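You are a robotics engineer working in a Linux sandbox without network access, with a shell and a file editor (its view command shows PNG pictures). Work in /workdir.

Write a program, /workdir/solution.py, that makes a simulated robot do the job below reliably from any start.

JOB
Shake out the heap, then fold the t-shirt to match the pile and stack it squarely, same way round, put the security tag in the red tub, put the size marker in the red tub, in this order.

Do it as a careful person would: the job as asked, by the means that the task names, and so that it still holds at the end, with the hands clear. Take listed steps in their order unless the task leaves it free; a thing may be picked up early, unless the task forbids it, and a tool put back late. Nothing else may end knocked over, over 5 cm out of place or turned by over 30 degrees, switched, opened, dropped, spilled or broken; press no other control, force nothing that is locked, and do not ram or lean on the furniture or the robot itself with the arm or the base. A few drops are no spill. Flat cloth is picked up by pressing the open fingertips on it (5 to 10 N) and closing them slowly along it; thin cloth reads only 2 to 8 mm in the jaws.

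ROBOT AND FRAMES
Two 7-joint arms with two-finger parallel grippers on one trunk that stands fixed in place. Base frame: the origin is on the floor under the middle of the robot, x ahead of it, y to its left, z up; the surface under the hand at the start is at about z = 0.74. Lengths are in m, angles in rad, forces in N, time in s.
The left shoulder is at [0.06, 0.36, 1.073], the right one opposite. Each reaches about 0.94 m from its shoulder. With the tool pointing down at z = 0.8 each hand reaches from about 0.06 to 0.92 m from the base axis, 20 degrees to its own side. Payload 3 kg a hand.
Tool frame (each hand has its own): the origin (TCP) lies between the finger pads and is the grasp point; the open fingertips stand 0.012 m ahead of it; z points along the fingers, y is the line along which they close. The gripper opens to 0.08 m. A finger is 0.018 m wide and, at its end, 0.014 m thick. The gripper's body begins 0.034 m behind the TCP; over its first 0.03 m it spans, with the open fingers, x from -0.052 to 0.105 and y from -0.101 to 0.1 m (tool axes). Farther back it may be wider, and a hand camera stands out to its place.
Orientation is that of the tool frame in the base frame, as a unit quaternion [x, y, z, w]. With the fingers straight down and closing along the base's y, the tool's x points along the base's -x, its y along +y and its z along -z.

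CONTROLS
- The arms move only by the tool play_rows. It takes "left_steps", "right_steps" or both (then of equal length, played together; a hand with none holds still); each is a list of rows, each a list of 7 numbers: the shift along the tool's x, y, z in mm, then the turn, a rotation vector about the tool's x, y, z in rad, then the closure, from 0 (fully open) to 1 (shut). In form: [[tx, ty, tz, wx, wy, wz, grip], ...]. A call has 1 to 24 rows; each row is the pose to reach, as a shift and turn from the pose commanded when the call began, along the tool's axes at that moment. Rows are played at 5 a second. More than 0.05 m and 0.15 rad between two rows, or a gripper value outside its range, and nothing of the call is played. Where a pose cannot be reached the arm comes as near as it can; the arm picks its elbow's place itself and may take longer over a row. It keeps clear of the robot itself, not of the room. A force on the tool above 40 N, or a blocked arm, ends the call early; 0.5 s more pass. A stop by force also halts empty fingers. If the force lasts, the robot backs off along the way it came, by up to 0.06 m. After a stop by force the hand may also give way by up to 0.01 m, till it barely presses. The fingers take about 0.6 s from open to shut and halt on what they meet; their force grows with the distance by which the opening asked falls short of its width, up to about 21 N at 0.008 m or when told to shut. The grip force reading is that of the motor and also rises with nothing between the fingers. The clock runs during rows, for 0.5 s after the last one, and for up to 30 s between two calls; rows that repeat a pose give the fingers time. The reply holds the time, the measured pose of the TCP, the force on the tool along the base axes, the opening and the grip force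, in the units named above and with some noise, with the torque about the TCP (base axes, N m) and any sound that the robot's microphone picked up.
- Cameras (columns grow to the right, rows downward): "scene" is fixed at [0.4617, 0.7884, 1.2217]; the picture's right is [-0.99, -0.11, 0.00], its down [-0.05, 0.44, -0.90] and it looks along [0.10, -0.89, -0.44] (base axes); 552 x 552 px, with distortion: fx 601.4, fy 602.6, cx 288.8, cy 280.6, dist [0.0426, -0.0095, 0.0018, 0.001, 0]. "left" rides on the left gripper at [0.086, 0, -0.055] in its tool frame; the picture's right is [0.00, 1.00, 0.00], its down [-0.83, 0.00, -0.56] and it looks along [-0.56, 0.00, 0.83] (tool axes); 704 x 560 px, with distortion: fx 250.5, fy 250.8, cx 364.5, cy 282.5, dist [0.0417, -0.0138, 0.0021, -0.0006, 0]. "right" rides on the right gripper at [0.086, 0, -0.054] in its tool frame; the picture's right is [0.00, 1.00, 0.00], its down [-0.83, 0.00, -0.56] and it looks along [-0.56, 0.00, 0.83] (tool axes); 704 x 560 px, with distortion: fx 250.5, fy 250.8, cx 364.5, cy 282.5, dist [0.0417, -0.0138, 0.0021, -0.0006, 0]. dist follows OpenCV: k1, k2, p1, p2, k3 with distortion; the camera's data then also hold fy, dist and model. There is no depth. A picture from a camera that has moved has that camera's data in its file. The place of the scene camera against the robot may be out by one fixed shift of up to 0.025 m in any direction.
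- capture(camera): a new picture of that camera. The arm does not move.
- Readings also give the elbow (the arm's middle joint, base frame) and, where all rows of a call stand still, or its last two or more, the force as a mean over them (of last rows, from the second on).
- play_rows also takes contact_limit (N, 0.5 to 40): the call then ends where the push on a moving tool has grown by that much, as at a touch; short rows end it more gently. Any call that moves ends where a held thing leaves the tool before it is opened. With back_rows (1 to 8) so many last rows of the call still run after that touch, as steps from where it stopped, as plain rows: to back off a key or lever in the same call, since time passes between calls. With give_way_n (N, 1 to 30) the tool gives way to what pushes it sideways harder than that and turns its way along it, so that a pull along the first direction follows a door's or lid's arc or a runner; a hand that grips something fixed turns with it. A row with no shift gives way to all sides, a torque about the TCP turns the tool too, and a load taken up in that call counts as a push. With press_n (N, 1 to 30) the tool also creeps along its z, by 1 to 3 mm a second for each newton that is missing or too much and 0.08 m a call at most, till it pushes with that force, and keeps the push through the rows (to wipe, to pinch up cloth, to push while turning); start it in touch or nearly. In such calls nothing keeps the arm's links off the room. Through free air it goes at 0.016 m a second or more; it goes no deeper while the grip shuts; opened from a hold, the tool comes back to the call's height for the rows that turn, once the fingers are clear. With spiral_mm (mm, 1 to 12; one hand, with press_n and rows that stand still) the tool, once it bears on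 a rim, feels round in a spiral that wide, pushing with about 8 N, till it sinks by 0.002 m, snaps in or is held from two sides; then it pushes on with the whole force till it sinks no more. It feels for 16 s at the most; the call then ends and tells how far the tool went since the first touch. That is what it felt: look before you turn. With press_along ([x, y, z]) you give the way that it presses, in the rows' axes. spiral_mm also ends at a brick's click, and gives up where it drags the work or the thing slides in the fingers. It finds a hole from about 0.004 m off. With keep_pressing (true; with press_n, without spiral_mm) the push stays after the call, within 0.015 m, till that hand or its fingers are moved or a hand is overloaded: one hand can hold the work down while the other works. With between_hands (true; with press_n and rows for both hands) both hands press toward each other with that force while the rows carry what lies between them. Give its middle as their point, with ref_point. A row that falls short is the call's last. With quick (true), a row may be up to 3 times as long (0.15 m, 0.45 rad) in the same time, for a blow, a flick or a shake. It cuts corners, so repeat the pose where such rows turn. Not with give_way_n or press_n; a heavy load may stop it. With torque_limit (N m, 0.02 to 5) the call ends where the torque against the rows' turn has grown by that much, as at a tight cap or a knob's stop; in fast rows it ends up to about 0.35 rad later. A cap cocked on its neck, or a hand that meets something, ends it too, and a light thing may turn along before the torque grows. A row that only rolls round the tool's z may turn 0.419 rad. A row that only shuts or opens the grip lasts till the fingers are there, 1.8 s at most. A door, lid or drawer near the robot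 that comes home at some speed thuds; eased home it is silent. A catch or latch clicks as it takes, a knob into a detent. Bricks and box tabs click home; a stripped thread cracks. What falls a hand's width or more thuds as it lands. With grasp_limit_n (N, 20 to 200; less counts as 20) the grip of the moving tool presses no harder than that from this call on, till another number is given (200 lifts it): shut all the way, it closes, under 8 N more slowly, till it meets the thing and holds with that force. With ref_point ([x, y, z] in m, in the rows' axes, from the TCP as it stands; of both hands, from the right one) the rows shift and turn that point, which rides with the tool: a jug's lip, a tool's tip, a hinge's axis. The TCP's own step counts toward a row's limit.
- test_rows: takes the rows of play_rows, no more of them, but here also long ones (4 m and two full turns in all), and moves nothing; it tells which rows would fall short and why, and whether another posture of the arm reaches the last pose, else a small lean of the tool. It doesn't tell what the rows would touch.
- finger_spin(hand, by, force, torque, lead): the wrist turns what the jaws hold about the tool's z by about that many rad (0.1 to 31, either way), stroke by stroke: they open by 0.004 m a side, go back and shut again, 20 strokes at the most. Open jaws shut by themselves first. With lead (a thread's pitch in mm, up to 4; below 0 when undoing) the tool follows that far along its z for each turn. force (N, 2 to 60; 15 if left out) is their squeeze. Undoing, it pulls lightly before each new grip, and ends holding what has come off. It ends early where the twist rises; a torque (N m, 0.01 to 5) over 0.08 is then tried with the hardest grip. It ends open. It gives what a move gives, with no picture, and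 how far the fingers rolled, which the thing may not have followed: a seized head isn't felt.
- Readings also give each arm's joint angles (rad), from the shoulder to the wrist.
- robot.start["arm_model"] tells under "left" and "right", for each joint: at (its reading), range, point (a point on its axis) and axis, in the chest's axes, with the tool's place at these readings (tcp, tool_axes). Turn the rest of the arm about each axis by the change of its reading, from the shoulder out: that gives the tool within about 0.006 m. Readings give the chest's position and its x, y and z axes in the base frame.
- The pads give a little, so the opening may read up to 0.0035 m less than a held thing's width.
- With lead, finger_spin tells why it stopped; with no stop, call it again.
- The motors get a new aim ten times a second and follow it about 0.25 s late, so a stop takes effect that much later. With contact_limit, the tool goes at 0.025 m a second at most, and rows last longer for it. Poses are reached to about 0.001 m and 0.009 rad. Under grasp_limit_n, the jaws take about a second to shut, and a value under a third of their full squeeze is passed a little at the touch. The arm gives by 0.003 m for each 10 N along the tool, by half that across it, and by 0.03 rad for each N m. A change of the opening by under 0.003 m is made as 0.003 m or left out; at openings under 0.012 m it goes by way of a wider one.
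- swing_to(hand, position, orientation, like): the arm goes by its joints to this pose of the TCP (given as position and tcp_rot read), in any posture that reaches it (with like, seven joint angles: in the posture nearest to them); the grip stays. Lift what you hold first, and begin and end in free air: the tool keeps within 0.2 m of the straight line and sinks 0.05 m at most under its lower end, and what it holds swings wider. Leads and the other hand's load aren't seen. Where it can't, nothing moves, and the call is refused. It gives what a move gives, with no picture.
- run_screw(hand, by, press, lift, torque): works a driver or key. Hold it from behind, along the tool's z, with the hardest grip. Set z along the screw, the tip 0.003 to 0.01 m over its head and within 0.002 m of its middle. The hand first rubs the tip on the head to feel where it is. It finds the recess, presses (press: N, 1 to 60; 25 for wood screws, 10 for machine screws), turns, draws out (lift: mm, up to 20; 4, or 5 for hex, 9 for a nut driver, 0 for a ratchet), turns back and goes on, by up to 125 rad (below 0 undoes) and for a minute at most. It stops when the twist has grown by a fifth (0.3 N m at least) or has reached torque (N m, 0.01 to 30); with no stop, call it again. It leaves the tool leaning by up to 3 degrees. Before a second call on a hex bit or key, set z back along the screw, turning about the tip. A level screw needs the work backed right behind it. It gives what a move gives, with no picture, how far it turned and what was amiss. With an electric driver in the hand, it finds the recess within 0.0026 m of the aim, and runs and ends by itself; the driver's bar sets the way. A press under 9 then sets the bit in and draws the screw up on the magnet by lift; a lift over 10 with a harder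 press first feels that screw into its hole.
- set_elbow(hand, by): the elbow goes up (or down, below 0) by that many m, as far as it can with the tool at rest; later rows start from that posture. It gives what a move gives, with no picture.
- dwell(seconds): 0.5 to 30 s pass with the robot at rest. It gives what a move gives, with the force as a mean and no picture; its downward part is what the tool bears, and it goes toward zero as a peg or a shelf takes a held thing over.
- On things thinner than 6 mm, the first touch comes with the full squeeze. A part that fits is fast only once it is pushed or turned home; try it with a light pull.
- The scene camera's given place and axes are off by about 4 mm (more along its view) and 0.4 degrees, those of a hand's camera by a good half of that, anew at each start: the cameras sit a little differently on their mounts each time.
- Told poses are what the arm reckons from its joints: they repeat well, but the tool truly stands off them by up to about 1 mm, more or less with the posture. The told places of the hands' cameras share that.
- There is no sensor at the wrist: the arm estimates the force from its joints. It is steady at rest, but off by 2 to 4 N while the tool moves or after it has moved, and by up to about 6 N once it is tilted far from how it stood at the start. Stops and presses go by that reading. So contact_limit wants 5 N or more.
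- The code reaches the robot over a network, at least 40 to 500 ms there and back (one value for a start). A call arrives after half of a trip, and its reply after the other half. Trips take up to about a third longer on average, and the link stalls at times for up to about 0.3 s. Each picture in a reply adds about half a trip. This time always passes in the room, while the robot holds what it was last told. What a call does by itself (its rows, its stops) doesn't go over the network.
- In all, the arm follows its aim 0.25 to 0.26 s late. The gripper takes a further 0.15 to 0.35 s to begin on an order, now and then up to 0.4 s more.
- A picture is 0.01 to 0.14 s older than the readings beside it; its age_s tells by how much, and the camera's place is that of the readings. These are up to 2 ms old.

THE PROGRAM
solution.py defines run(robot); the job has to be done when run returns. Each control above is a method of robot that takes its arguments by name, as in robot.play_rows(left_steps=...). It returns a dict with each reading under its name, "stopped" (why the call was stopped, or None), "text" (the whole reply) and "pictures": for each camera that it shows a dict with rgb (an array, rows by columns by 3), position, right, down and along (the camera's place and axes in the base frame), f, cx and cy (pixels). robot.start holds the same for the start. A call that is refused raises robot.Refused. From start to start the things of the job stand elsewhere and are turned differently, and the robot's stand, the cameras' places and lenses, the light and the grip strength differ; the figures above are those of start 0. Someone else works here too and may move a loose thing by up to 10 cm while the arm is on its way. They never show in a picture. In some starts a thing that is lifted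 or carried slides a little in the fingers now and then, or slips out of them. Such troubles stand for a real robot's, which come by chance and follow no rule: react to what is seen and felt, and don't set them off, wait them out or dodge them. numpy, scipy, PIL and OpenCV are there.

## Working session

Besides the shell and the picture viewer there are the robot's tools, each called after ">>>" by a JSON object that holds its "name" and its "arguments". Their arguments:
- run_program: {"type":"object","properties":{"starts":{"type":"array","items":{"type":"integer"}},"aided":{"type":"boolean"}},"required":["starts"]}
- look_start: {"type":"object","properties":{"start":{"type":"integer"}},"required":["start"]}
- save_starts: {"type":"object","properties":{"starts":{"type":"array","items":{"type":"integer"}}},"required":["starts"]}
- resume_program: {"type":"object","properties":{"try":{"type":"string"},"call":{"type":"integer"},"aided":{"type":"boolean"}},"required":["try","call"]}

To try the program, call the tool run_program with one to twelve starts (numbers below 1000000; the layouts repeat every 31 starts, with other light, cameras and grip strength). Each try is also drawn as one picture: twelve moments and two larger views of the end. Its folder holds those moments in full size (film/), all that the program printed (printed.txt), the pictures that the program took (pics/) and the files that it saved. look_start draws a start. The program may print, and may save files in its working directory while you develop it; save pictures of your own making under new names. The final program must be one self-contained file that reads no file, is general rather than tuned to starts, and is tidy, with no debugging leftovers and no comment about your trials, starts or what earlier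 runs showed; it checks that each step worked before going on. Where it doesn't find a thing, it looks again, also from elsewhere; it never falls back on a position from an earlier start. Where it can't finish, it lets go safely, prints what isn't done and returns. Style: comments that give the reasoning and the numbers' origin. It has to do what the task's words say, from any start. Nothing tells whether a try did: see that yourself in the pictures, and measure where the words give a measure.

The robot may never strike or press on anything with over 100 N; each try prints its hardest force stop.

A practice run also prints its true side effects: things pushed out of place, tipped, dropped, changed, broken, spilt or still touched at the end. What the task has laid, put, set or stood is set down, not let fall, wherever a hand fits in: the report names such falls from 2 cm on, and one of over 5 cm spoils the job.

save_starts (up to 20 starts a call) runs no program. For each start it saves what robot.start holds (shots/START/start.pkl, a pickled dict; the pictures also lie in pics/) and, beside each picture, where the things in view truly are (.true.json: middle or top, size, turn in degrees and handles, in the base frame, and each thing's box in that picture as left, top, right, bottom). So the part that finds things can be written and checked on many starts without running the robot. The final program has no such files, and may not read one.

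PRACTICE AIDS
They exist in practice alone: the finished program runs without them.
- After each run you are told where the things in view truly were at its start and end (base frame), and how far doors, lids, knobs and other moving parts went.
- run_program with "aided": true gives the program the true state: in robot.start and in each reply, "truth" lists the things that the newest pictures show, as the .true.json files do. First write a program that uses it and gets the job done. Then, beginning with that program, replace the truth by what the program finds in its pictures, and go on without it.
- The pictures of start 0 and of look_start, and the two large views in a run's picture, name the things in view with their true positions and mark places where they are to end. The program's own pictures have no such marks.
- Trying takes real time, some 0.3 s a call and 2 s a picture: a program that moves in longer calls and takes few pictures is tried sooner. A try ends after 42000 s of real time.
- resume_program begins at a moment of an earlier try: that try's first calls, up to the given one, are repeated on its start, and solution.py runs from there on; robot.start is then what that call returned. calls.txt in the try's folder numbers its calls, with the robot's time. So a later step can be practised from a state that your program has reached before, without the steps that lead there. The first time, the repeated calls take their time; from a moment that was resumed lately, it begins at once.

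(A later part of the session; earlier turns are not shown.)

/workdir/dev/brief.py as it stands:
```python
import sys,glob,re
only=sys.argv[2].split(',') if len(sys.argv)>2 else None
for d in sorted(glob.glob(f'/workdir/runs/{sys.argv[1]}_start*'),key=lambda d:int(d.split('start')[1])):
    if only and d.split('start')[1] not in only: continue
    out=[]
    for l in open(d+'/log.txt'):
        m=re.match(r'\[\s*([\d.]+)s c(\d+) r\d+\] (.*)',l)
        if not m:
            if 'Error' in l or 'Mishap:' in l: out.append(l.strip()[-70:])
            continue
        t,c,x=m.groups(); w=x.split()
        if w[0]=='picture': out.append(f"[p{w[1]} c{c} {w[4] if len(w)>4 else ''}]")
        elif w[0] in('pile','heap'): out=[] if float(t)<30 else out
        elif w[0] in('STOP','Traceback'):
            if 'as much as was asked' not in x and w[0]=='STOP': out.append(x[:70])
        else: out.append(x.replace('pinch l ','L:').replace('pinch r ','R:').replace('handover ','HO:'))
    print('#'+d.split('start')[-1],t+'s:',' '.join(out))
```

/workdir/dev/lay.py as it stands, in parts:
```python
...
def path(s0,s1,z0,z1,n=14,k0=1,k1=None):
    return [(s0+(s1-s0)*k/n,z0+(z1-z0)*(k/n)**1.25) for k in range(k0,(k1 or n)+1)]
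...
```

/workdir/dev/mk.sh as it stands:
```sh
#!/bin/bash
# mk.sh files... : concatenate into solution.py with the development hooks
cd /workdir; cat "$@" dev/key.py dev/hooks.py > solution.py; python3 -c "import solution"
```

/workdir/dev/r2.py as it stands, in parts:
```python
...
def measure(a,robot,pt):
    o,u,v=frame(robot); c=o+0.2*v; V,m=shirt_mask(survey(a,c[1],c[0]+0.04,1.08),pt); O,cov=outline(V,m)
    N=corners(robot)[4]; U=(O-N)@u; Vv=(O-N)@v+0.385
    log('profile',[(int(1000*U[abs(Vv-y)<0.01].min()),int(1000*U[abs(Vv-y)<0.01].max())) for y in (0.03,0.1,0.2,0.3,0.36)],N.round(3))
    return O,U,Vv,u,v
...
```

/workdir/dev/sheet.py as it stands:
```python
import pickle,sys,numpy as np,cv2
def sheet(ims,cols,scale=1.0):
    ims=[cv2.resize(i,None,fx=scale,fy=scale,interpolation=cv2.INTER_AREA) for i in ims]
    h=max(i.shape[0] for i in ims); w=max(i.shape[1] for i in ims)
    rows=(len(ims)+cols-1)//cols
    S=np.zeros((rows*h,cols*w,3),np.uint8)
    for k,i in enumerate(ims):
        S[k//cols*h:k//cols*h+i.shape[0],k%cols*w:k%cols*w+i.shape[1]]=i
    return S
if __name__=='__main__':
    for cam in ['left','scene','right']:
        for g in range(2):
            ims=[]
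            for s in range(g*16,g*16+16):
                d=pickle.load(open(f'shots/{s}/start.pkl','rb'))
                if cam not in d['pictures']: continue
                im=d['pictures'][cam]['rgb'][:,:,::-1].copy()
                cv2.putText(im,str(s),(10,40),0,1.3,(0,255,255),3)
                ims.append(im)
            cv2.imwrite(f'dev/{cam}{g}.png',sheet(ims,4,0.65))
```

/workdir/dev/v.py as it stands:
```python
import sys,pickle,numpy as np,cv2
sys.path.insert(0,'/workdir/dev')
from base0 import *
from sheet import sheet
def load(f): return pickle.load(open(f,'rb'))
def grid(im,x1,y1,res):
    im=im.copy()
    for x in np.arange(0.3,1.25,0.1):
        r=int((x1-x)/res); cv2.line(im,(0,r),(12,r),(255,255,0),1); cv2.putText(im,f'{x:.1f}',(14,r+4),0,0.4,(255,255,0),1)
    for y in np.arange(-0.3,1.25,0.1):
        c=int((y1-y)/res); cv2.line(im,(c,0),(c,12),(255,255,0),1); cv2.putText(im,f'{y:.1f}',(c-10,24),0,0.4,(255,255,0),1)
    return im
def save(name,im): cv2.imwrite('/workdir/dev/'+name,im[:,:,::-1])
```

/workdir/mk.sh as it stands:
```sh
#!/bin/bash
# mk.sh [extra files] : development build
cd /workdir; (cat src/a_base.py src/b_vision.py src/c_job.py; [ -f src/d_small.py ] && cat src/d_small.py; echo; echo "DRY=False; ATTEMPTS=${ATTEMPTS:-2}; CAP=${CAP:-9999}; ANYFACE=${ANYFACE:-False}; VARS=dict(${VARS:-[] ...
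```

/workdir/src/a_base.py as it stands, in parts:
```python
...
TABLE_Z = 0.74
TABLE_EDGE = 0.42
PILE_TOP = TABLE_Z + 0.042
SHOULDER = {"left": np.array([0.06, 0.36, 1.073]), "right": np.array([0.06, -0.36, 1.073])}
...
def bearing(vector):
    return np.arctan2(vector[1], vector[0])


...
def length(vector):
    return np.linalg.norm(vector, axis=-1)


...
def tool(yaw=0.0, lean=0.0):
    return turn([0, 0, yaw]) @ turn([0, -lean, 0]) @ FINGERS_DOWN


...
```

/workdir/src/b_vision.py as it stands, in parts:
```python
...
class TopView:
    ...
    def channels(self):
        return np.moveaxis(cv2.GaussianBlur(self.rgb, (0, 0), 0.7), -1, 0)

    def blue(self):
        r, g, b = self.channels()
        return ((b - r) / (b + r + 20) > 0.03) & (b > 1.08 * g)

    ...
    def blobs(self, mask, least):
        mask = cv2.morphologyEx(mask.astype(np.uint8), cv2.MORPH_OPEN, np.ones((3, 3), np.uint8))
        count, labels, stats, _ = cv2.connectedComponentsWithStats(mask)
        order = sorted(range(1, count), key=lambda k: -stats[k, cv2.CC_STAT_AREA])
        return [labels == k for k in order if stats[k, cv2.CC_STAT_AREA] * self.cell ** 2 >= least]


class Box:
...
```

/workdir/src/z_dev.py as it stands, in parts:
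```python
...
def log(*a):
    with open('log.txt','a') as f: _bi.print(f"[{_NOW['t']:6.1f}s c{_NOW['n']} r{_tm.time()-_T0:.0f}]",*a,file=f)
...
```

View /workdir/dev/o.png

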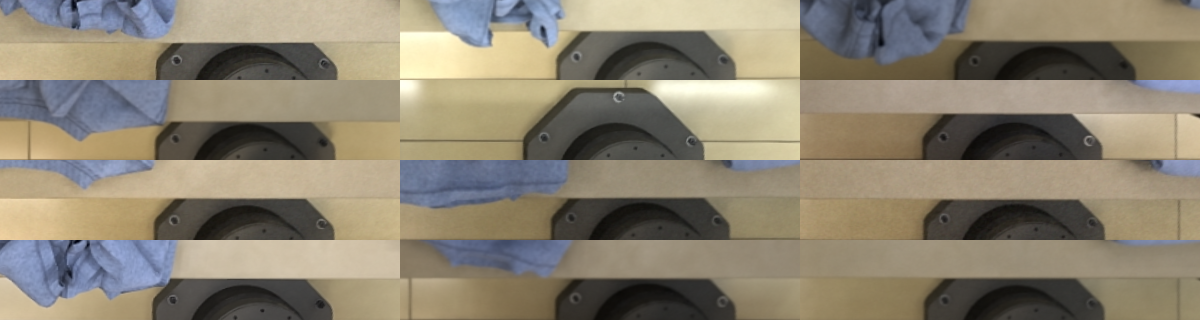

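```bash
cd /workdir && cat > dev/t_edge2.py <<'E'
import sys,glob; sys.path.insert(0,'/workdir/dev'); sys.path.insert(0,'/workdir')
from v import load,save
import numpy as np,cv2,solution as S
ims=[]
for st in range(40):
    s=load(f'/workdir/shots/{st}/start.pkl'); p=s['pictures']['left']
    view=S.TopView(p,np.array([0.44,0.15]),(0.09,0.4),S.TABLE_Z,0.002)
    im=view.rgb.astype(np.uint8)[::-1,::-1][:90,:400].copy()
    for x in (0.40,0.42,0.44,0.46): r=int((0.53-x)/0.002); cv2.line(im,(0,r),(10,r),(255,0,0),1)
    cv2.putText(im,f"{st} {np.round(p['position'],2)}",(14,14),0,0.45,(255,0,0),1); ims.append(im)
save('o.png',np.vstack([np.hstack(ims[k:k+4]) for k in range(0,40,4)]))
E
python3 dev/t_edge2.py; for r in 028 030 034; do python3 dev/brief.py $r 23 | cut -c1-900; done
```

```text
#23 155.8s: [p4 c13 0.32] L:s3:0/h0:7 g2.8 HO:g4.0 [p5 c25 0.4] L:h1:2 g3.4 taut 0.34 0.414  [p6 c36 0.55] wide area 0.089 depths 0.18 0.16 hem 30.4 L:s2:0 g2.3 taut 0.34 0.413  [p7 c47 0.6] wide area 0.095 depths 0.24 0.23 hem 0.0 [p8 c52 0.64] hem -0.0 [0.462 0.35 ] [0.576 0.624] R:h0:1 g4.2 L:h1:1 g2.8 [p9 c66 0.77] fit 0.134 [0.416 0.538] -0.4 area 0.113 stroke [0.76 0.39] [0.05 0.08] 0.21 [p10 c70 0.85] fit 0.104 [0.454 0.517] -0.12 area 0.127 MISHAP the left hand fell short
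#23 205.6s: [p4 c13 0.31] L:h1:9 g3.4 HO:g6.2 [p5 c25 0.24] L:s2:1 g2.5 taut 0.25 0.415  [p6 c37 0.3] wide area 0.051 depths 0.09 0.0 hem 0.046 [p7 c43 0.34] L:s3:1/h0:2 g3.8 HO:g6.2 [p8 c55 0.27] L:s2:0 g4.1 taut 0.32 0.414  [p9 c66 0.61] wide area 0.097 depths 0.24 0.22 hem 0.001 [p10 c71 0.64] hem 0.002 [0.46  0.348] [0.584 0.612] R:h0:1 g3.0 L:h1:2 g4.3 [p11 c85 0.78] fit 0.207 [0.435 0.554] -0.52 area 0.113 MISHAP the shirt does not lie flat
#23 167.8s: [p4 c13 0.31] L:s3:0/h0:7 g3.1 HO:g4.3 [p5 c25 0.32] L:h1:4 g2.8 taut 0.32 0.416  [p6 c36 0.61] wide area 0.097 depths 0.23 0.11 hem 0.07 [p7 c42 0.66] L:n:5 g3.8 HO:g3.7 [p8 c54 0.22] L:h0:0/h1:1 g3.5 taut 0.23 0.377 stop [p9 c66 0.45] wide area 0.07 depths 0.18 0.15 hem 0.112 [p10 c72 0.51] L:s3:1 g2.8 if _NOW['t']>CAP: raise RuntimeError('cap') RuntimeError: cap
```

View /workdir/dev/o.png

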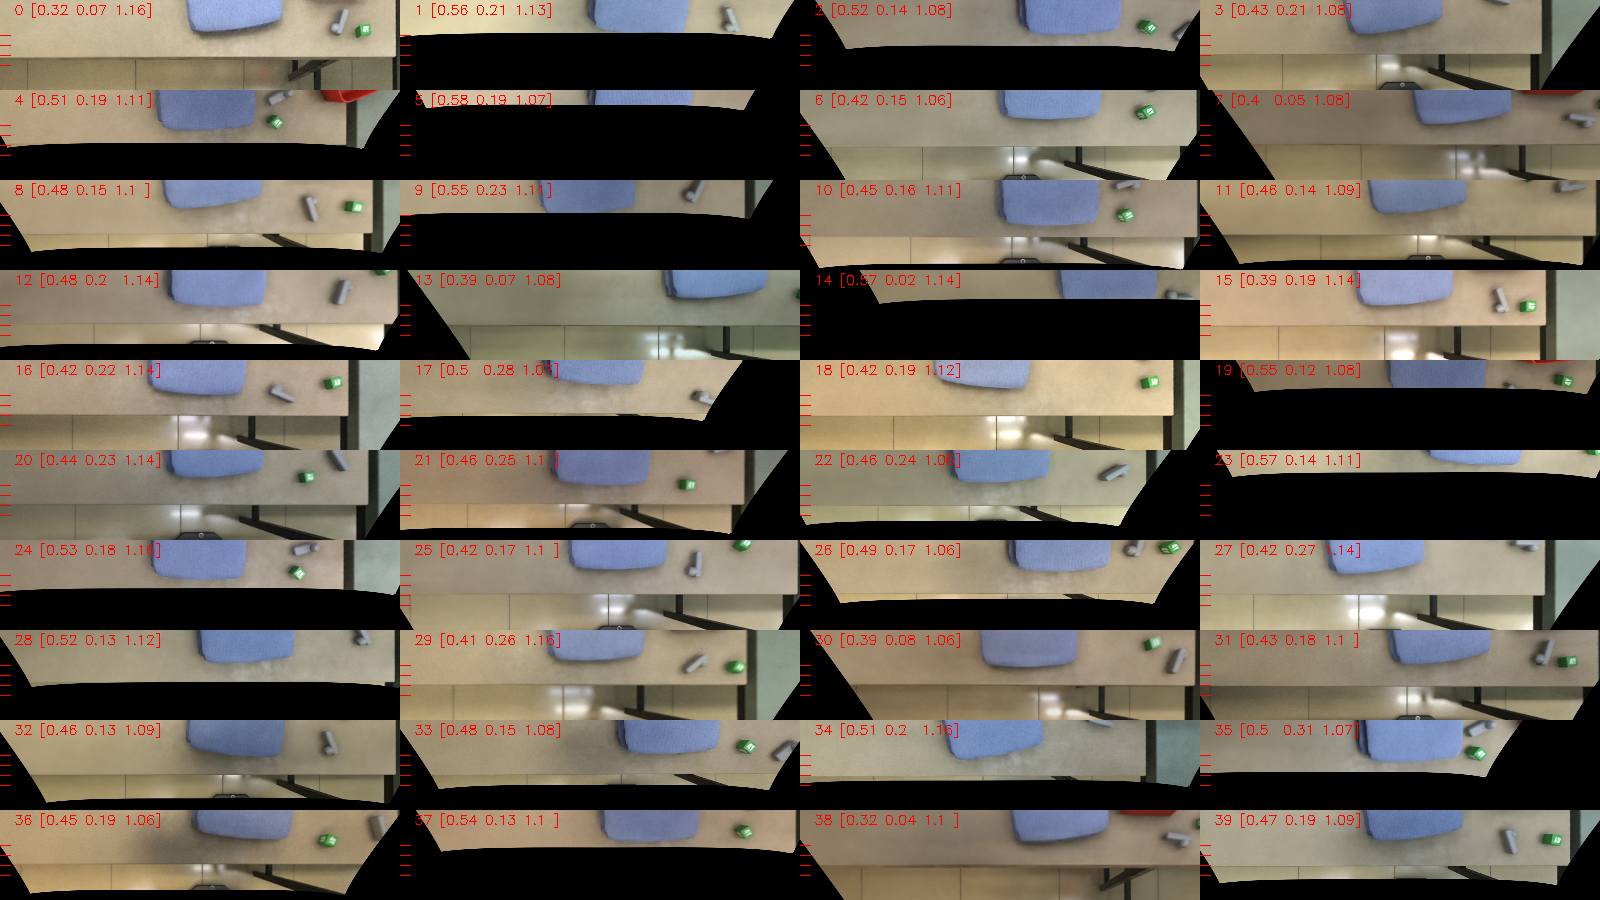

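```bash
cd /workdir && cat > dev/t_small0.py <<'E'
import sys,glob,json; sys.path.insert(0,'/workdir/dev'); sys.path.insert(0,'/workdir')
from v import load,save
import numpy as np,cv2,solution as S
def truth(st):
    T={}
    for f in glob.glob(f'/workdir/shots/{st}/pics/*.true.json'):
        j=json.load(open(f))
        for t in (j if isinstance(j,list) else j.get('things',j)): T[t['name']]=t
    return T
if __name__=='__main__':
  ims=[]
  for st in range(31):
    s=load(f'/workdir/shots/{st}/start.pkl'); p=s['pictures']['right']; T=truth(st)
    if st<1: print({k:v for k,v in T.items() if k in('red tub','security tag','size marker')})
    tub=np.array(T['red tub']['centre'][:2]); tag=np.array(T['security tag']['centre']); mk=np.array(T['size marker']['centre'])
    print(st,'tub',tub,T['red tub'].get('yaw'),'tag',tag,T['security tag'].get('size'),T['security tag'].get('yaw'),'mk',mk, 'd tag-mk %.3f tag-tub %.3f mk-tub %.3f'%(S.length(tag[:2]-mk[:2]),S.length(tag[:2]-tub),S.length(mk[:2]-tub)))
    view=S.TopView(p,np.array([0.57,tub[1]]),(0.17,0.17),0.75,0.0015)
    im=view.rgb.astype(np.uint8)[::-1,::-1][:226,:226].copy()
    cv2.putText(im,f"{st}",(4,14),0,0.45,(255,0,0),1); ims.append(im)
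  ims.append(ims[0]*0)
  save('o.png',np.vstack([np.hstack(ims[k:k+8]) for k in range(0,32,8)]))
E
python3 dev/t_small0.py
```

```text
{'security tag': {'name': 'security tag', 'centre': [0.487, -0.124, 0.749], 'size': [0.05, 0.018, 0.022], 'yaw': 162.0, 'tilt': 90, 'foot_top_z': [0.74, 0.758], 'box': [243, 212, 260, 241]}, 'red tub': {'name': 'red tub', 'centre': [0.598, -0.119, 0.762], 'size': [0.11, 0.13, 0.045], 'yaw': -91.0, 'tilt': 0, 'foot_top_z': [0.74, 0.785], 'box': [223, 251, 301, 320]}, 'size marker': {'name': 'size marker', 'centre': [0.468, -0.172, 0.75], 'size': [0.02, 0.02, 0.02], 'yaw': -82.0, 'tilt': 0, 'foot_top_z': [0.74, 0.76], 'box': [208, 209, 230, 226]}}
0 tub [ 0.598 -0.119] -91.0 tag [ 0.487 -0.124  0.749] [0.05, 0.018, 0.022] 162.0 mk [ 0.468 -0.172  0.75 ] d tag-mk 0.052 tag-tub 0.111 mk-tub 0.140
1 tub [ 0.653 -0.163] -90.0 tag [ 0.482 -0.1    0.749] [0.05, 0.018, 0.022] -159.0 mk [ 0.545 -0.14   0.75 ] d tag-mk 0.075 tag-tub 0.182 mk-tub 0.110
2 tub [ 0.627 -0.203] -103.0 tag [ 0.466 -0.219  0.751] [0.05, 0.018, 0.022] -52.0 mk [ 0.475 -0.136  0.75 ] d tag-mk 0.083 tag-tub 0.162 mk-tub 0.166
3 tub [ 0.65  -0.057] -85.0 tag [ 0.533 -0.047  0.749] [0.05, 0.018, 0.022] 75.0 mk [ 0.549 -0.12   0.75 ] d tag-mk 0.075 tag-tub 0.117 mk-tub 0.119
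4 tub [ 0.577 -0.137] -158.0 tag [ 0.517 -0.007  0.751] [0.05, 0.018, 0.022] -64.0 mk [0.467 0.004 0.75 ] d tag-mk 0.051 tag-tub 0.143 mk-tub 0.179
5 tub [ 0.634 -0.145] -100.0 tag [ 0.492 -0.201  0.749] [0.05, 0.018, 0.022] 15.0 mk [ 0.466 -0.094  0.75 ] d tag-mk 0.110 tag-tub 0.153 mk-tub 0.176
6 tub [ 0.67  -0.162] -91.0 tag [ 0.549 -0.163  0.749] [0.05, 0.018, 0.022] -23.0 mk [ 0.485 -0.132  0.75 ] d tag-mk 0.071 tag-tub 0.121 mk-tub 0.187
7 tub [ 0.581 -0.146] -92.0 tag [ 0.465 -0.202  0.749] [0.05, 0.018, 0.022] -98.0 mk [ 0.5   -0.256  0.75 ] d tag-mk 0.064 tag-tub 0.129 mk-tub 0.137
8 tub [ 0.62 -0.07] -97.0 tag [ 0.471 -0.069  0.749] [0.05, 0.018, 0.022] 18.0 mk [ 0.473 -0.147  0.75 ] d tag-mk 0.078 tag-tub 0.149 mk-tub 0.166
9 tub [ 0.636 -0.013] -88.0 tag [ 0.509 -0.034  0.749] [0.05, 0.018, 0.022] 153.0 mk [ 0.552 -0.113  0.75 ] d tag-mk 0.090 tag-tub 0.129 mk-tub 0.131
10 tub [ 0.642 -0.144] -90.0 tag [ 0.521 -0.098  0.749] [0.05, 0.018, 0.022] -72.0 mk [ 0.463 -0.094  0.75 ] d tag-mk 0.058 tag-tub 0.129 mk-tub 0.186
11 tub [ 0.652 -0.127] -102.0 tag [ 0.519 -0.183  0.749] [0.05, 0.018, 0.022] 98.0 mk [ 0.54  -0.104  0.75 ] d tag-mk 0.082 tag-tub 0.144 mk-tub 0.114
12 tub [ 0.643 -0.15 ] -79.0 tag [ 0.481 -0.128  0.749] [0.05, 0.018, 0.022] -18.0 mk [ 0.53  -0.204  0.75 ] d tag-mk 0.090 tag-tub 0.163 mk-tub 0.125
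13 tub [ 0.626 -0.321] 93.0 tag [ 0.596 -0.206  0.749] [0.05, 0.018, 0.022] -172.0 mk [ 0.482 -0.253  0.75 ] d tag-mk 0.123 tag-tub 0.119 mk-tub 0.159
14 tub [ 0.655 -0.247] -81.0 tag [ 0.482 -0.199  0.749] [0.05, 0.018, 0.022] 93.0 mk [ 0.552 -0.274  0.75 ] d tag-mk 0.103 tag-tub 0.180 mk-tub 0.106
15 tub [ 0.595 -0.041] -89.0 tag [ 0.467 -0.043  0.749] [0.05, 0.018, 0.022] -159.0 mk [ 0.456 -0.1    0.75 ] d tag-mk 0.058 tag-tub 0.128 mk-tub 0.151
16 tub [ 0.634 -0.034] -94.0 tag [ 0.464 -0.008  0.749] [0.05, 0.018, 0.022] 67.0 mk [ 0.484 -0.105  0.75 ] d tag-mk 0.099 tag-tub 0.172 mk-tub 0.166
17 tub [ 0.666 -0.058] -91.0 tag [ 0.453 -0.065  0.749] [0.05, 0.018, 0.022] 74.0 mk [ 0.557 -0.023  0.75 ] d tag-mk 0.112 tag-tub 0.213 mk-tub 0.114
18 tub [ 0.657 -0.056] -90.0 tag [ 0.549 -0.125  0.749] [0.05, 0.018, 0.022] -131.0 mk [ 0.485 -0.137  0.75 ] d tag-mk 0.065 tag-tub 0.128 mk-tub 0.190
19 tub [ 0.595 -0.131] -83.0 tag [ 0.46  -0.074  0.749] [0.05, 0.018, 0.022] -141.0 mk [ 0.49 -0.17  0.75] d tag-mk 0.101 tag-tub 0.147 mk-tub 0.112
20 tub [ 0.654 -0.072] -91.0 tag [ 0.513 -0.127  0.749] [0.05, 0.018, 0.022] 34.0 mk [ 0.476 -0.061  0.75 ] d tag-mk 0.076 tag-tub 0.151 mk-tub 0.178
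21 tub [ 0.653 -0.063] -8.0 tag [ 0.536 -0.096  0.751] [0.05, 0.018, 0.022] -78.0 mk [ 0.46  -0.021  0.75 ] d tag-mk 0.107 tag-tub 0.122 mk-tub 0.198
22 tub [ 0.623 -0.135] 142.0 tag [ 0.481 -0.073  0.749] [0.05, 0.018, 0.022] -60.0 mk [0.589 0.002 0.75 ] d tag-mk 0.131 tag-tub 0.155 mk-tub 0.141
23 tub [ 0.641 -0.194] -96.0 tag [ 0.529 -0.294  0.749] [0.05, 0.018, 0.022] -143.0 mk [ 0.531 -0.234  0.75 ] d tag-mk 0.060 tag-tub 0.150 mk-tub 0.117
24 tub [ 0.636 -0.082] -176.0 tag [ 0.507 -0.062  0.751] [0.05, 0.018, 0.022] -78.0 mk [ 0.46  -0.043  0.75 ] d tag-mk 0.051 tag-tub 0.131 mk-tub 0.180
25 tub [ 0.639 -0.142] -66.0 tag [ 0.478 -0.032  0.749] [0.05, 0.018, 0.022] 176.0 mk [ 0.518 -0.125  0.75 ] d tag-mk 0.101 tag-tub 0.195 mk-tub 0.122
26 tub [ 0.647 -0.145] -93.0 tag [ 0.52  -0.115  0.749] [0.05, 0.018, 0.022] 163.0 mk [ 0.513 -0.182  0.75 ] d tag-mk 0.067 tag-tub 0.130 mk-tub 0.139
27 tub [0.647 0.01 ] -88.0 tag [ 0.518 -0.095  0.749] [0.05, 0.018, 0.022] -92.0 mk [ 0.548 -0.036  0.75 ] d tag-mk 0.066 tag-tub 0.166 mk-tub 0.109
28 tub [ 0.659 -0.13 ] -79.0 tag [ 0.517 -0.164  0.749] [0.05, 0.018, 0.022] -152.0 mk [ 0.602 -0.228  0.75 ] d tag-mk 0.106 tag-tub 0.146 mk-tub 0.113
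29 tub [ 0.593 -0.034] -87.0 tag [ 0.457 -0.036  0.749] [0.05, 0.018, 0.022] -50.0 mk [ 0.454 -0.112  0.75 ] d tag-mk 0.076 tag-tub 0.136 mk-tub 0.159
30 tub [ 0.672 -0.149] -95.0 tag [ 0.465 -0.202  0.749] [0.05, 0.018, 0.022] -20.0 mk [ 0.5  -0.15  0.75] d tag-mk 0.063 tag-tub 0.214 mk-tub 0.172
```

View /workdir/dev/o.png

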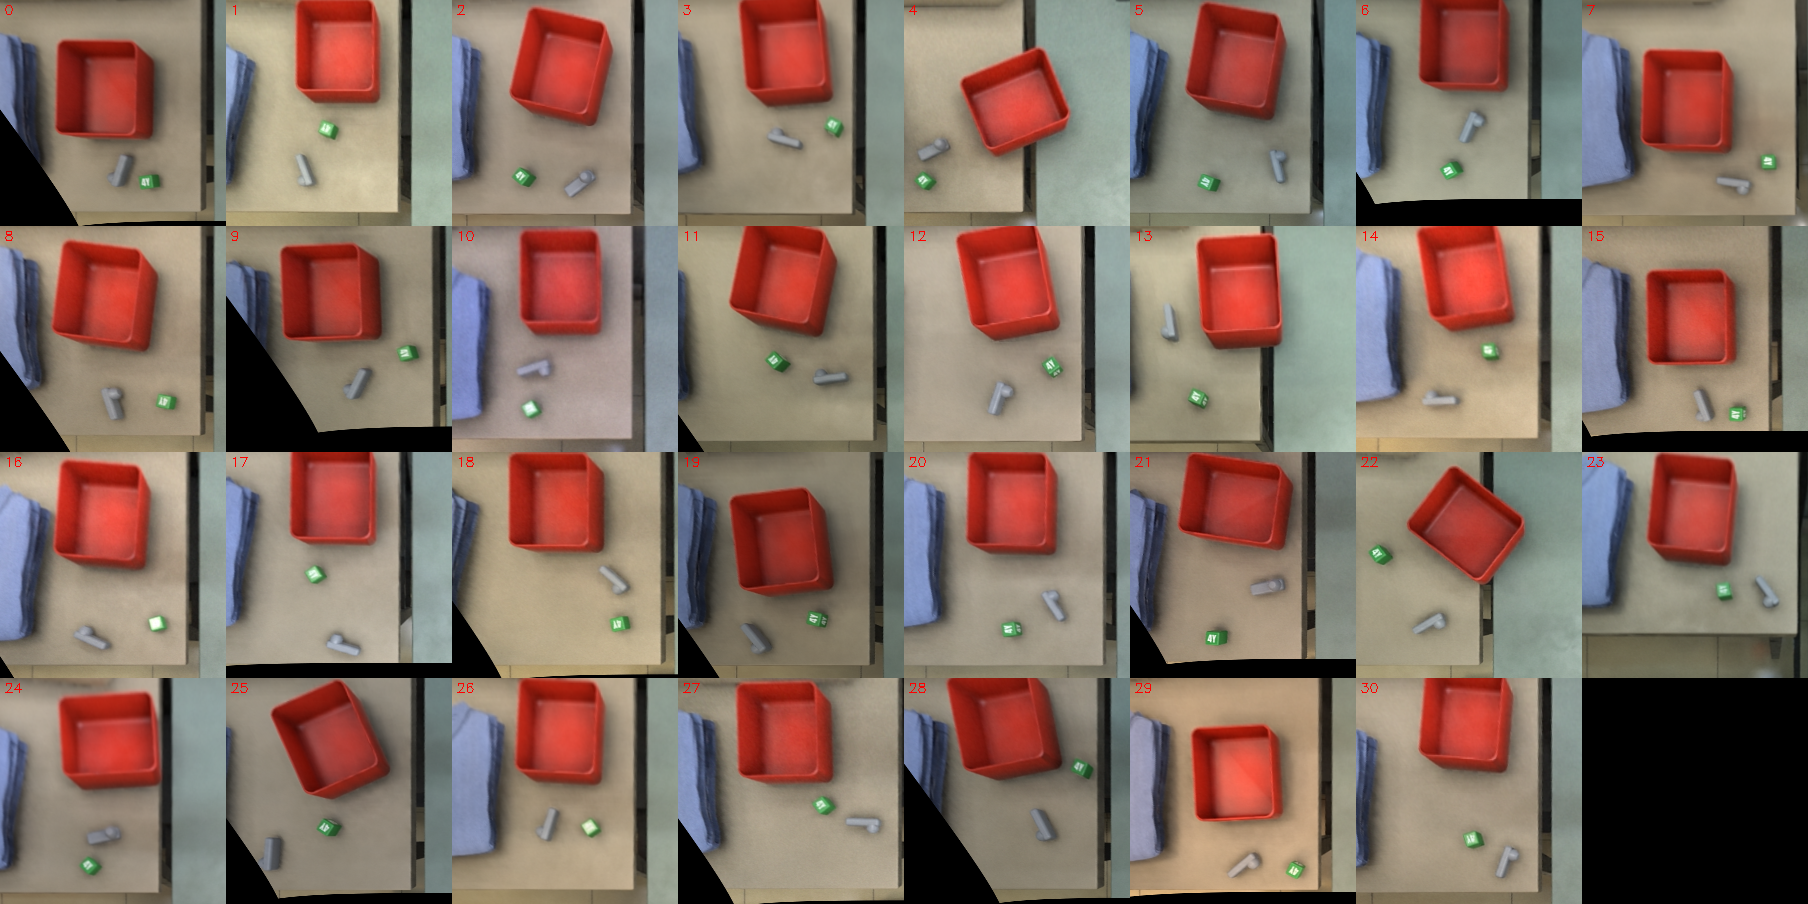

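```bash
cd /workdir && cp src/c_job.py dev/c_job_034.py
cat >> src/b_vision.py <<'E'


def find_edge(picture):
    view = TopView(picture, np.array([TABLE_EDGE + 0.02, 0.3]), (0.05, 0.15), TABLE_Z, 0.001)
    step = length(cv2.Sobel(np.log(cv2.GaussianBlur(view.rgb, (0, 0), 1.0) + 20), -1, 0, 1))
    bare = cv2.dilate(view.blue().astype(np.uint8), np.ones((9, 9), np.uint8)) == 0
    lines = [np.percentile(row[free], 25) if free.sum() > 60 else 0 for row, free in zip(step, bare)]
    return view.xy[np.argmax(lines), 0, 0]


def boxes(view, mask, long, wide):
    found = [Box(view.xy[blob]) for blob in view.blobs(mask, 0.3 * long[0] * wide[0])]
    return [box for box in found if long[0] < box.long < long[1] and wide[0] < box.wide < wide[1]]


def find_tub(picture, near):
    view = TopView(picture, near, (0.25, 0.25), TUB_RIM)
    r, g, b = view.channels()
    return boxes(view, r > 1.5 * np.maximum(g, b) + 10, (0.11, 0.17), (0.09, 0.15))


def find_marker(picture, near):
    view = TopView(picture, near, (0.25, 0.25), TABLE_Z + 0.012, 0.001)
    r, g, b = view.channels()
    green = (g > 1.3 * r + 5) & (g > 1.2 * b + 5)
    return boxes(view, cv2.morphologyEx(green.astype(np.uint8), cv2.MORPH_CLOSE, np.ones((19, 19), np.uint8)),
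                 (0.014, 0.042), (0.012, 0.034))


def find_tag(picture, near):
    view = TopView(picture, near, (0.25, 0.25), TABLE_Z + 0.01, 0.001)
    r, g, b = view.channels()
    coolness = (b - r) / (b + r + 20)
    table = np.percentile(coolness[(view.xy[..., 0] > TABLE_EDGE) & (r > 30) & (r < 1.5 * g)], 25)
    grey = (coolness > table + 0.085) & (g < 1.25 * r) & (r > 25)
    return boxes(view, cv2.morphologyEx(grey.astype(np.uint8), cv2.MORPH_OPEN, np.ones((7, 7), np.uint8)),
                 (0.04, 0.068), (0.011, 0.036))
E
sed -i 's/^PILE_TOP = TABLE_Z + 0.042/PILE_TOP = TABLE_Z + 0.042\nTUB_RIM = TABLE_Z + 0.045/' src/a_base.py && ./mk.sh && cat > dev/t_small1.py <<'E'
import sys,glob,json; sys.path.insert(0,'/workdir/dev'); sys.path.insert(0,'/workdir')
from v import load,save
from t_small0 import truth
import numpy as np,cv2,solution as S
for st in range(40):
    s=load(f'/workdir/shots/{st}/start.pkl'); p=s['pictures']['right']; T=truth(st); out=[]
    near=np.array([0.58,T['red tub']['centre'][1]])
    for name,f in (('red tub',S.find_tub),('security tag',S.find_tag),('size marker',S.find_marker)):
        B=f(p,near); t=T[name]; per=90 if name!='security tag' else 180
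        out.append(' '.join(f"{np.round(1000*(b.centre-t['centre'][:2])).astype(int)} {b.long*1000:.0f}x{b.wide*1000:.0f} a{(np.degrees(S.bearing(b.along))-t['yaw']+per/2)%per-per/2:.0f}" for b in B) or 'NONE')
    print(st,' | '.join(out), T.get('clothes basket',{}).get('centre'),T.get('clothes basket',{}).get('size') if st<3 else '')
E
python3 dev/t_small1.py
cat > dev/t_edge.py <<'E'
import sys,glob; sys.path.insert(0,'/workdir/dev'); sys.path.insert(0,'/workdir')
from v import load,save
import numpy as np,cv2,solution as S
for run in ('034','030','028'):
  for d in sorted(glob.glob(f'/workdir/runs/{run}_start*')):
    out=[]
    for f in sorted(glob.glob(d+'/p*_left.pkl')):
        p=load(f)
        if p['position'][2]>1.1 and p['position'][1]<0.6: out.append(int(round(1000*S.find_edge(p))))
    print(d[-11:],*out, open(d+'/log.txt').read().split('pile ')[1].split('\n')[0][:60])
E
python3 dev/t_edge.py | head -24
```

```text
0 [ -5 -15] 130x130 a1 | [-3 -6] 49x26 a-9 | [-1 -3] 29x20 a-1 None None
1 [-10 -11] 142x114 a0 | [  3 -12] 45x21 a-16 | [-1 -8] 26x21 a1 None None
2 [-10 -12] 141x124 a-0 | [-1 -6] 49x19 a-0 | [-2 -6] 30x21 a3 [0.87, -0.071, 0.765] [0.31, 0.24, 0.05]
3 [-10  -8] 151x117 a-0 | [ 0 -1] 49x20 a-1 | [ 0 -2] 25x21 a-1 None 
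4 [-8 -2] 127x121 a1 | [-2 -4] 46x19 a3 | [ 0 -4] 27x21 a2 [0.865, 0.026, 0.765] 
5 [-9 -7] 140x121 a-0 | [-2  4] 46x22 a-15 | [-1 -1] 30x21 a-1 [0.877, -0.038, 0.765] 
6 [ -7 -11] 134x118 a1 | [-2 -3] 48x24 a-0 [105 130] 54x26 a28 [ 28 138] 42x21 a23 | [ 0 -5] 29x23 a-1 None 
7 [-9 -7] 136x122 a2 | [-3 -1] 49x20 a0 | [-3 -1] 21x21 a-3 None 
8 [ -5 -17] 135x133 a-1 | [2 1] 47x27 a-14 | [ 3 -4] 27x19 a-0 [0.874, 0.047, 0.765] 
9 [ -6 -18] 135x133 a-0 | [-6 -8] 53x26 a-15 | [-3 -4] 28x22 a-3 [0.877, 0.115, 0.765] 
10 [-7 -2] 146x112 a0 | [6 1] 47x20 a-18 | [-1 -5] 24x17 a37 None 
11 [-12 -13] 142x130 a1 | [-6 -3] 50x21 a-8 [-161  -44] 65x11 a-8 [298 117] 40x19 a-62 | [-5 -4] 31x22 a0 None 
12 [-11  -4] 152x118 a-0 | [-2  3] 49x27 a-1 [-144 -101] 55x14 a-72 | [-2  1] 26x21 a-3 None 
13 [-12  -2] 153x110 a1 | [205  44] 62x27 a3 [ 1 -4] 49x20 a-8 | [-1 -2] 27x21 a-2 None 
14 [-12 -11] 148x114 a-0 | [ 0 -6] 51x18 a-3 | [-2 -4] 23x20 a1 [0.885, -0.124, 0.765] 
15 [  0 -12] 130x120 a-1 | [  3 -10] 46x22 a-15 | [ 2 -5] 22x20 a1 None 
16 [-8 -4] 139x126 a-1 | [-2  5] 54x22 a-0 | [-5 -2] 24x15 a-41 None 
17 [-4 -4] 136x116 a1 | [-2 -1] 50x23 a-0 | [-2  0] 23x23 a1 None 
18 [ -6 -12] 138x128 a0 | [-1 -2] 52x22 a-4 | [-3 -2] 27x20 a-2 None 
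19 [ -8 -11] 141x127 a0 | [ 2 -4] 50x27 a-14 | [-1 -1] 29x20 a1 [0.871, 0.003, 0.765] 
20 [ -7 -10] 140x124 a-1 | [-4  0] 48x23 a-17 | [-2 -3] 27x21 a-1 None 
21 [ -2 -11] 148x116 a-1 | [ 2 -4] 50x17 a-1 | [ 1 -3] 31x20 a3 None 
22 [-6 -8] 138x112 a0 | [ 2 -1] 50x21 a-17 | [-4 -5] 30x24 a3 [0.873, 0.091, 0.765] 
23 [-11  -8] 143x116 a0 | [ 3 -8] 49x22 a-17 | [-1 -4] 25x21 a-1 None 
24 [-15  -9] 133x128 a-1 | [-3 -6] 48x17 a3 | [-3 -6] 25x22 a-1 None 
25 [-10 -10] 145x117 a0 | [-3 -5] 48x29 a-0 | [-4 -2] 31x22 a6 None 
26 [-6 -7] 144x121 a0 | [-181 -104] 65x19 a-73 [ 1 -3] 48x24 a-1 | [-1 -9] 23x14 a40 [0.876, 0.006, 0.765] 
27 [ -5 -15] 139x128 a-0 | [ 1 -3] 51x21 a-2 | [ 0 -4] 27x24 a1 None 
28 [ -5 -12] 150x130 a0 | [ 4 -5] 48x27 a-15 | [ 1 -1] 31x21 a-1 None 
29 [-3 -7] 132x122 a0 | [-1  1] 51x21 a-3 | [-2  0] 20x20 a0 None 
30 [-13 -13] 143x123 a0 | [-3 -5] 48x23 a-2 | [-3 -7] 25x22 a-1 None 
31 [-11  -8] 149x125 a-1 | [-2 -4] 49x25 a-9 | [-1 -1] 24x22 a-8 None 
32 [-13  -7] 148x114 a0 | [ 1 -9] 46x21 a-14 | [-2 -5] 26x21 a1 None 
33 [-14  -4] 149x122 a0 | [-1 -1] 48x21 a1 | [-2 -2] 30x20 a-1 None 
34 [-12  -8] 149x125 a0 | [-2  3] 54x21 a1 | [-2  1] 30x20 a-1 None 
35 [-1  0] 132x113 a1 | [-1  0] 50x17 a1 | NONE None 
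36 [-11  -6] 147x119 a-0 | [0 2] 45x21 a-15 | [-1 -4] 25x18 a-1 None 
37 [-9 -5] 150x114 a1 | [2 2] 46x23 a-17 | NONE [0.877, -0.071, 0.765] 
38 [-13  -4] 144x120 a2 | [0 0] 49x22 a-1 | [-2  1] 24x20 a-3 None 
39 [-6 -6] 138x121 a-1 | [-3  5] 46x23 a-18 [-122  -94] 45x15 a72 | [-2 -1] 23x20 a-0 [0.874, 0.047, 0.765] 
/034_start0 417 418 418 416 418 418 418 418 417 418 418 418 417 418 418 415 [0.572 0.087] 0.157 0.215 0.177 ([0.577, 0.088], np.float64(
/034_start1 427 418 429 429 430 430 431 430 430 429 429 430 430 426 430 431 426 [0.575 0.074] -0.086 0.21 0.173 ([0.571, 0.076], np.float64(
034_start11 421 418 418 418 418 418 418 418 418 418 418 418 418 418 418 421 418 418 418 418 418 419 [0.576 0.123] 0.142 0.212 0.175 ([0.579, 0.122], np.float64(
034_start14 418 390 447 417 418 417 417 417 417 417 417 417 417 417 390 417 [ 0.578 -0.053] 0.087 0.214 0.179 ([0.582, -0.05], np.float6
034_start23 405 390 419 473 474 473 474 474 473 474 [0.617 0.006] -0.055 0.214 0.177 ([0.617, 0.004], np.float64
034_start24 391 426 422 425 426 425 425 426 [0.564 0.151] -0.0 0.212 0.174 ([0.562, 0.152], np.float64(-
034_start26 421 421 419 420 421 422 421 422 420 423 423 422 423 [0.578 0.041] 0.021 0.21 0.175 ([0.58, 0.041], np.float64(0.
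/034_start3 420 420 446 423 422 424 424 423 424 423 424 421 423 423 423 423 [0.574 0.179] 0.197 0.211 0.176 ([0.576, 0.174], np.float64(
/034_start4 420 420 420 421 420 421 421 [0.565 0.144] 0.022 0.213 0.178 ([0.567, 0.143], np.float64(
/034_start5 424 420 422 420 419 422 421 421 419 422 422 420 422 424 422 421 391 [0.58  0.074] -0.087 0.213 0.178 ([0.583, 0.071], np.float64
/034_start7 421 421 421 420 421 421 420 420 421 421 420 421 420 421 421 421 420 421 421 [0.57  0.035] 0.165 0.215 0.178 ([0.571, 0.037], np.float64(
/034_start9 424 424 445 423 422 423 423 422 [0.575 0.184] 0.108 0.21 0.174 ([0.578, 0.186], np.float64(0
/030_start0 415 419 418 417 418 418 418 418 418 418 418 415 [0.572 0.087] 0.157 0.215 0.177 ([0.577, 0.088], np.float64(
/030_start1 426 418 430 429 430 430 429 431 430 430 430 427 431 426 [0.575 0.074] -0.083 0.21 0.173 ([0.571, 0.076], np.float64(
030_start11 421 421 418 418 419 419 419 418 418 418 418 418 418 419 418 420 418 421 [0.576 0.123] 0.142 0.212 0.176 ([0.579, 0.122], np.float64(
030_start14 417 390 447 417 418 417 417 417 417 416 [ 0.578 -0.053] 0.1 0.215 0.179 ([0.582, -0.05], np.float64(
030_start16 420 420 420 417 418 416 416 418 417 [0.569 0.156] -0.037 0.215 0.178 ([0.571, 0.157], np.float64
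030_start20 421 419 420 419 420 420 420 420 420 420 421 420 [0.583 0.129] 0.077 0.214 0.177 ([0.587, 0.129], np.float64(
030_start23 405 390 421 473 473 474 474 473 473 474 473 [0.617 0.007] -0.065 0.212 0.177 ([0.617, 0.004], np.float64
030_start24 426 426 421 425 426 426 424 426 426 426 426 425 426 426 425 [0.564 0.151] -0.027 0.211 0.174 ([0.562, 0.152], np.float64
030_start26 421 421 421 420 423 420 423 423 422 420 420 422 423 421 423 421 [0.578 0.041] 0.022 0.21 0.175 ([0.58, 0.041], np.float64(0.
/030_start3 422 421 445 422 422 423 423 424 423 423 422 423 425 423 424 423 421 [0.574 0.177] 0.197 0.211 0.175 ([0.576, 0.174], np.float64(
/030_start4 422 420 419 421 419 421 421 421 422 422 422 421 421 421 420 [0.564 0.143] 0.043 0.212 0.177 ([0.567, 0.143], np.float64(
/030_start9 421 424 442 423 421 422 423 424 423 [0.575 0.184] 0.108 0.209 0.175 ([0.578, 0.186], np.float64(
```

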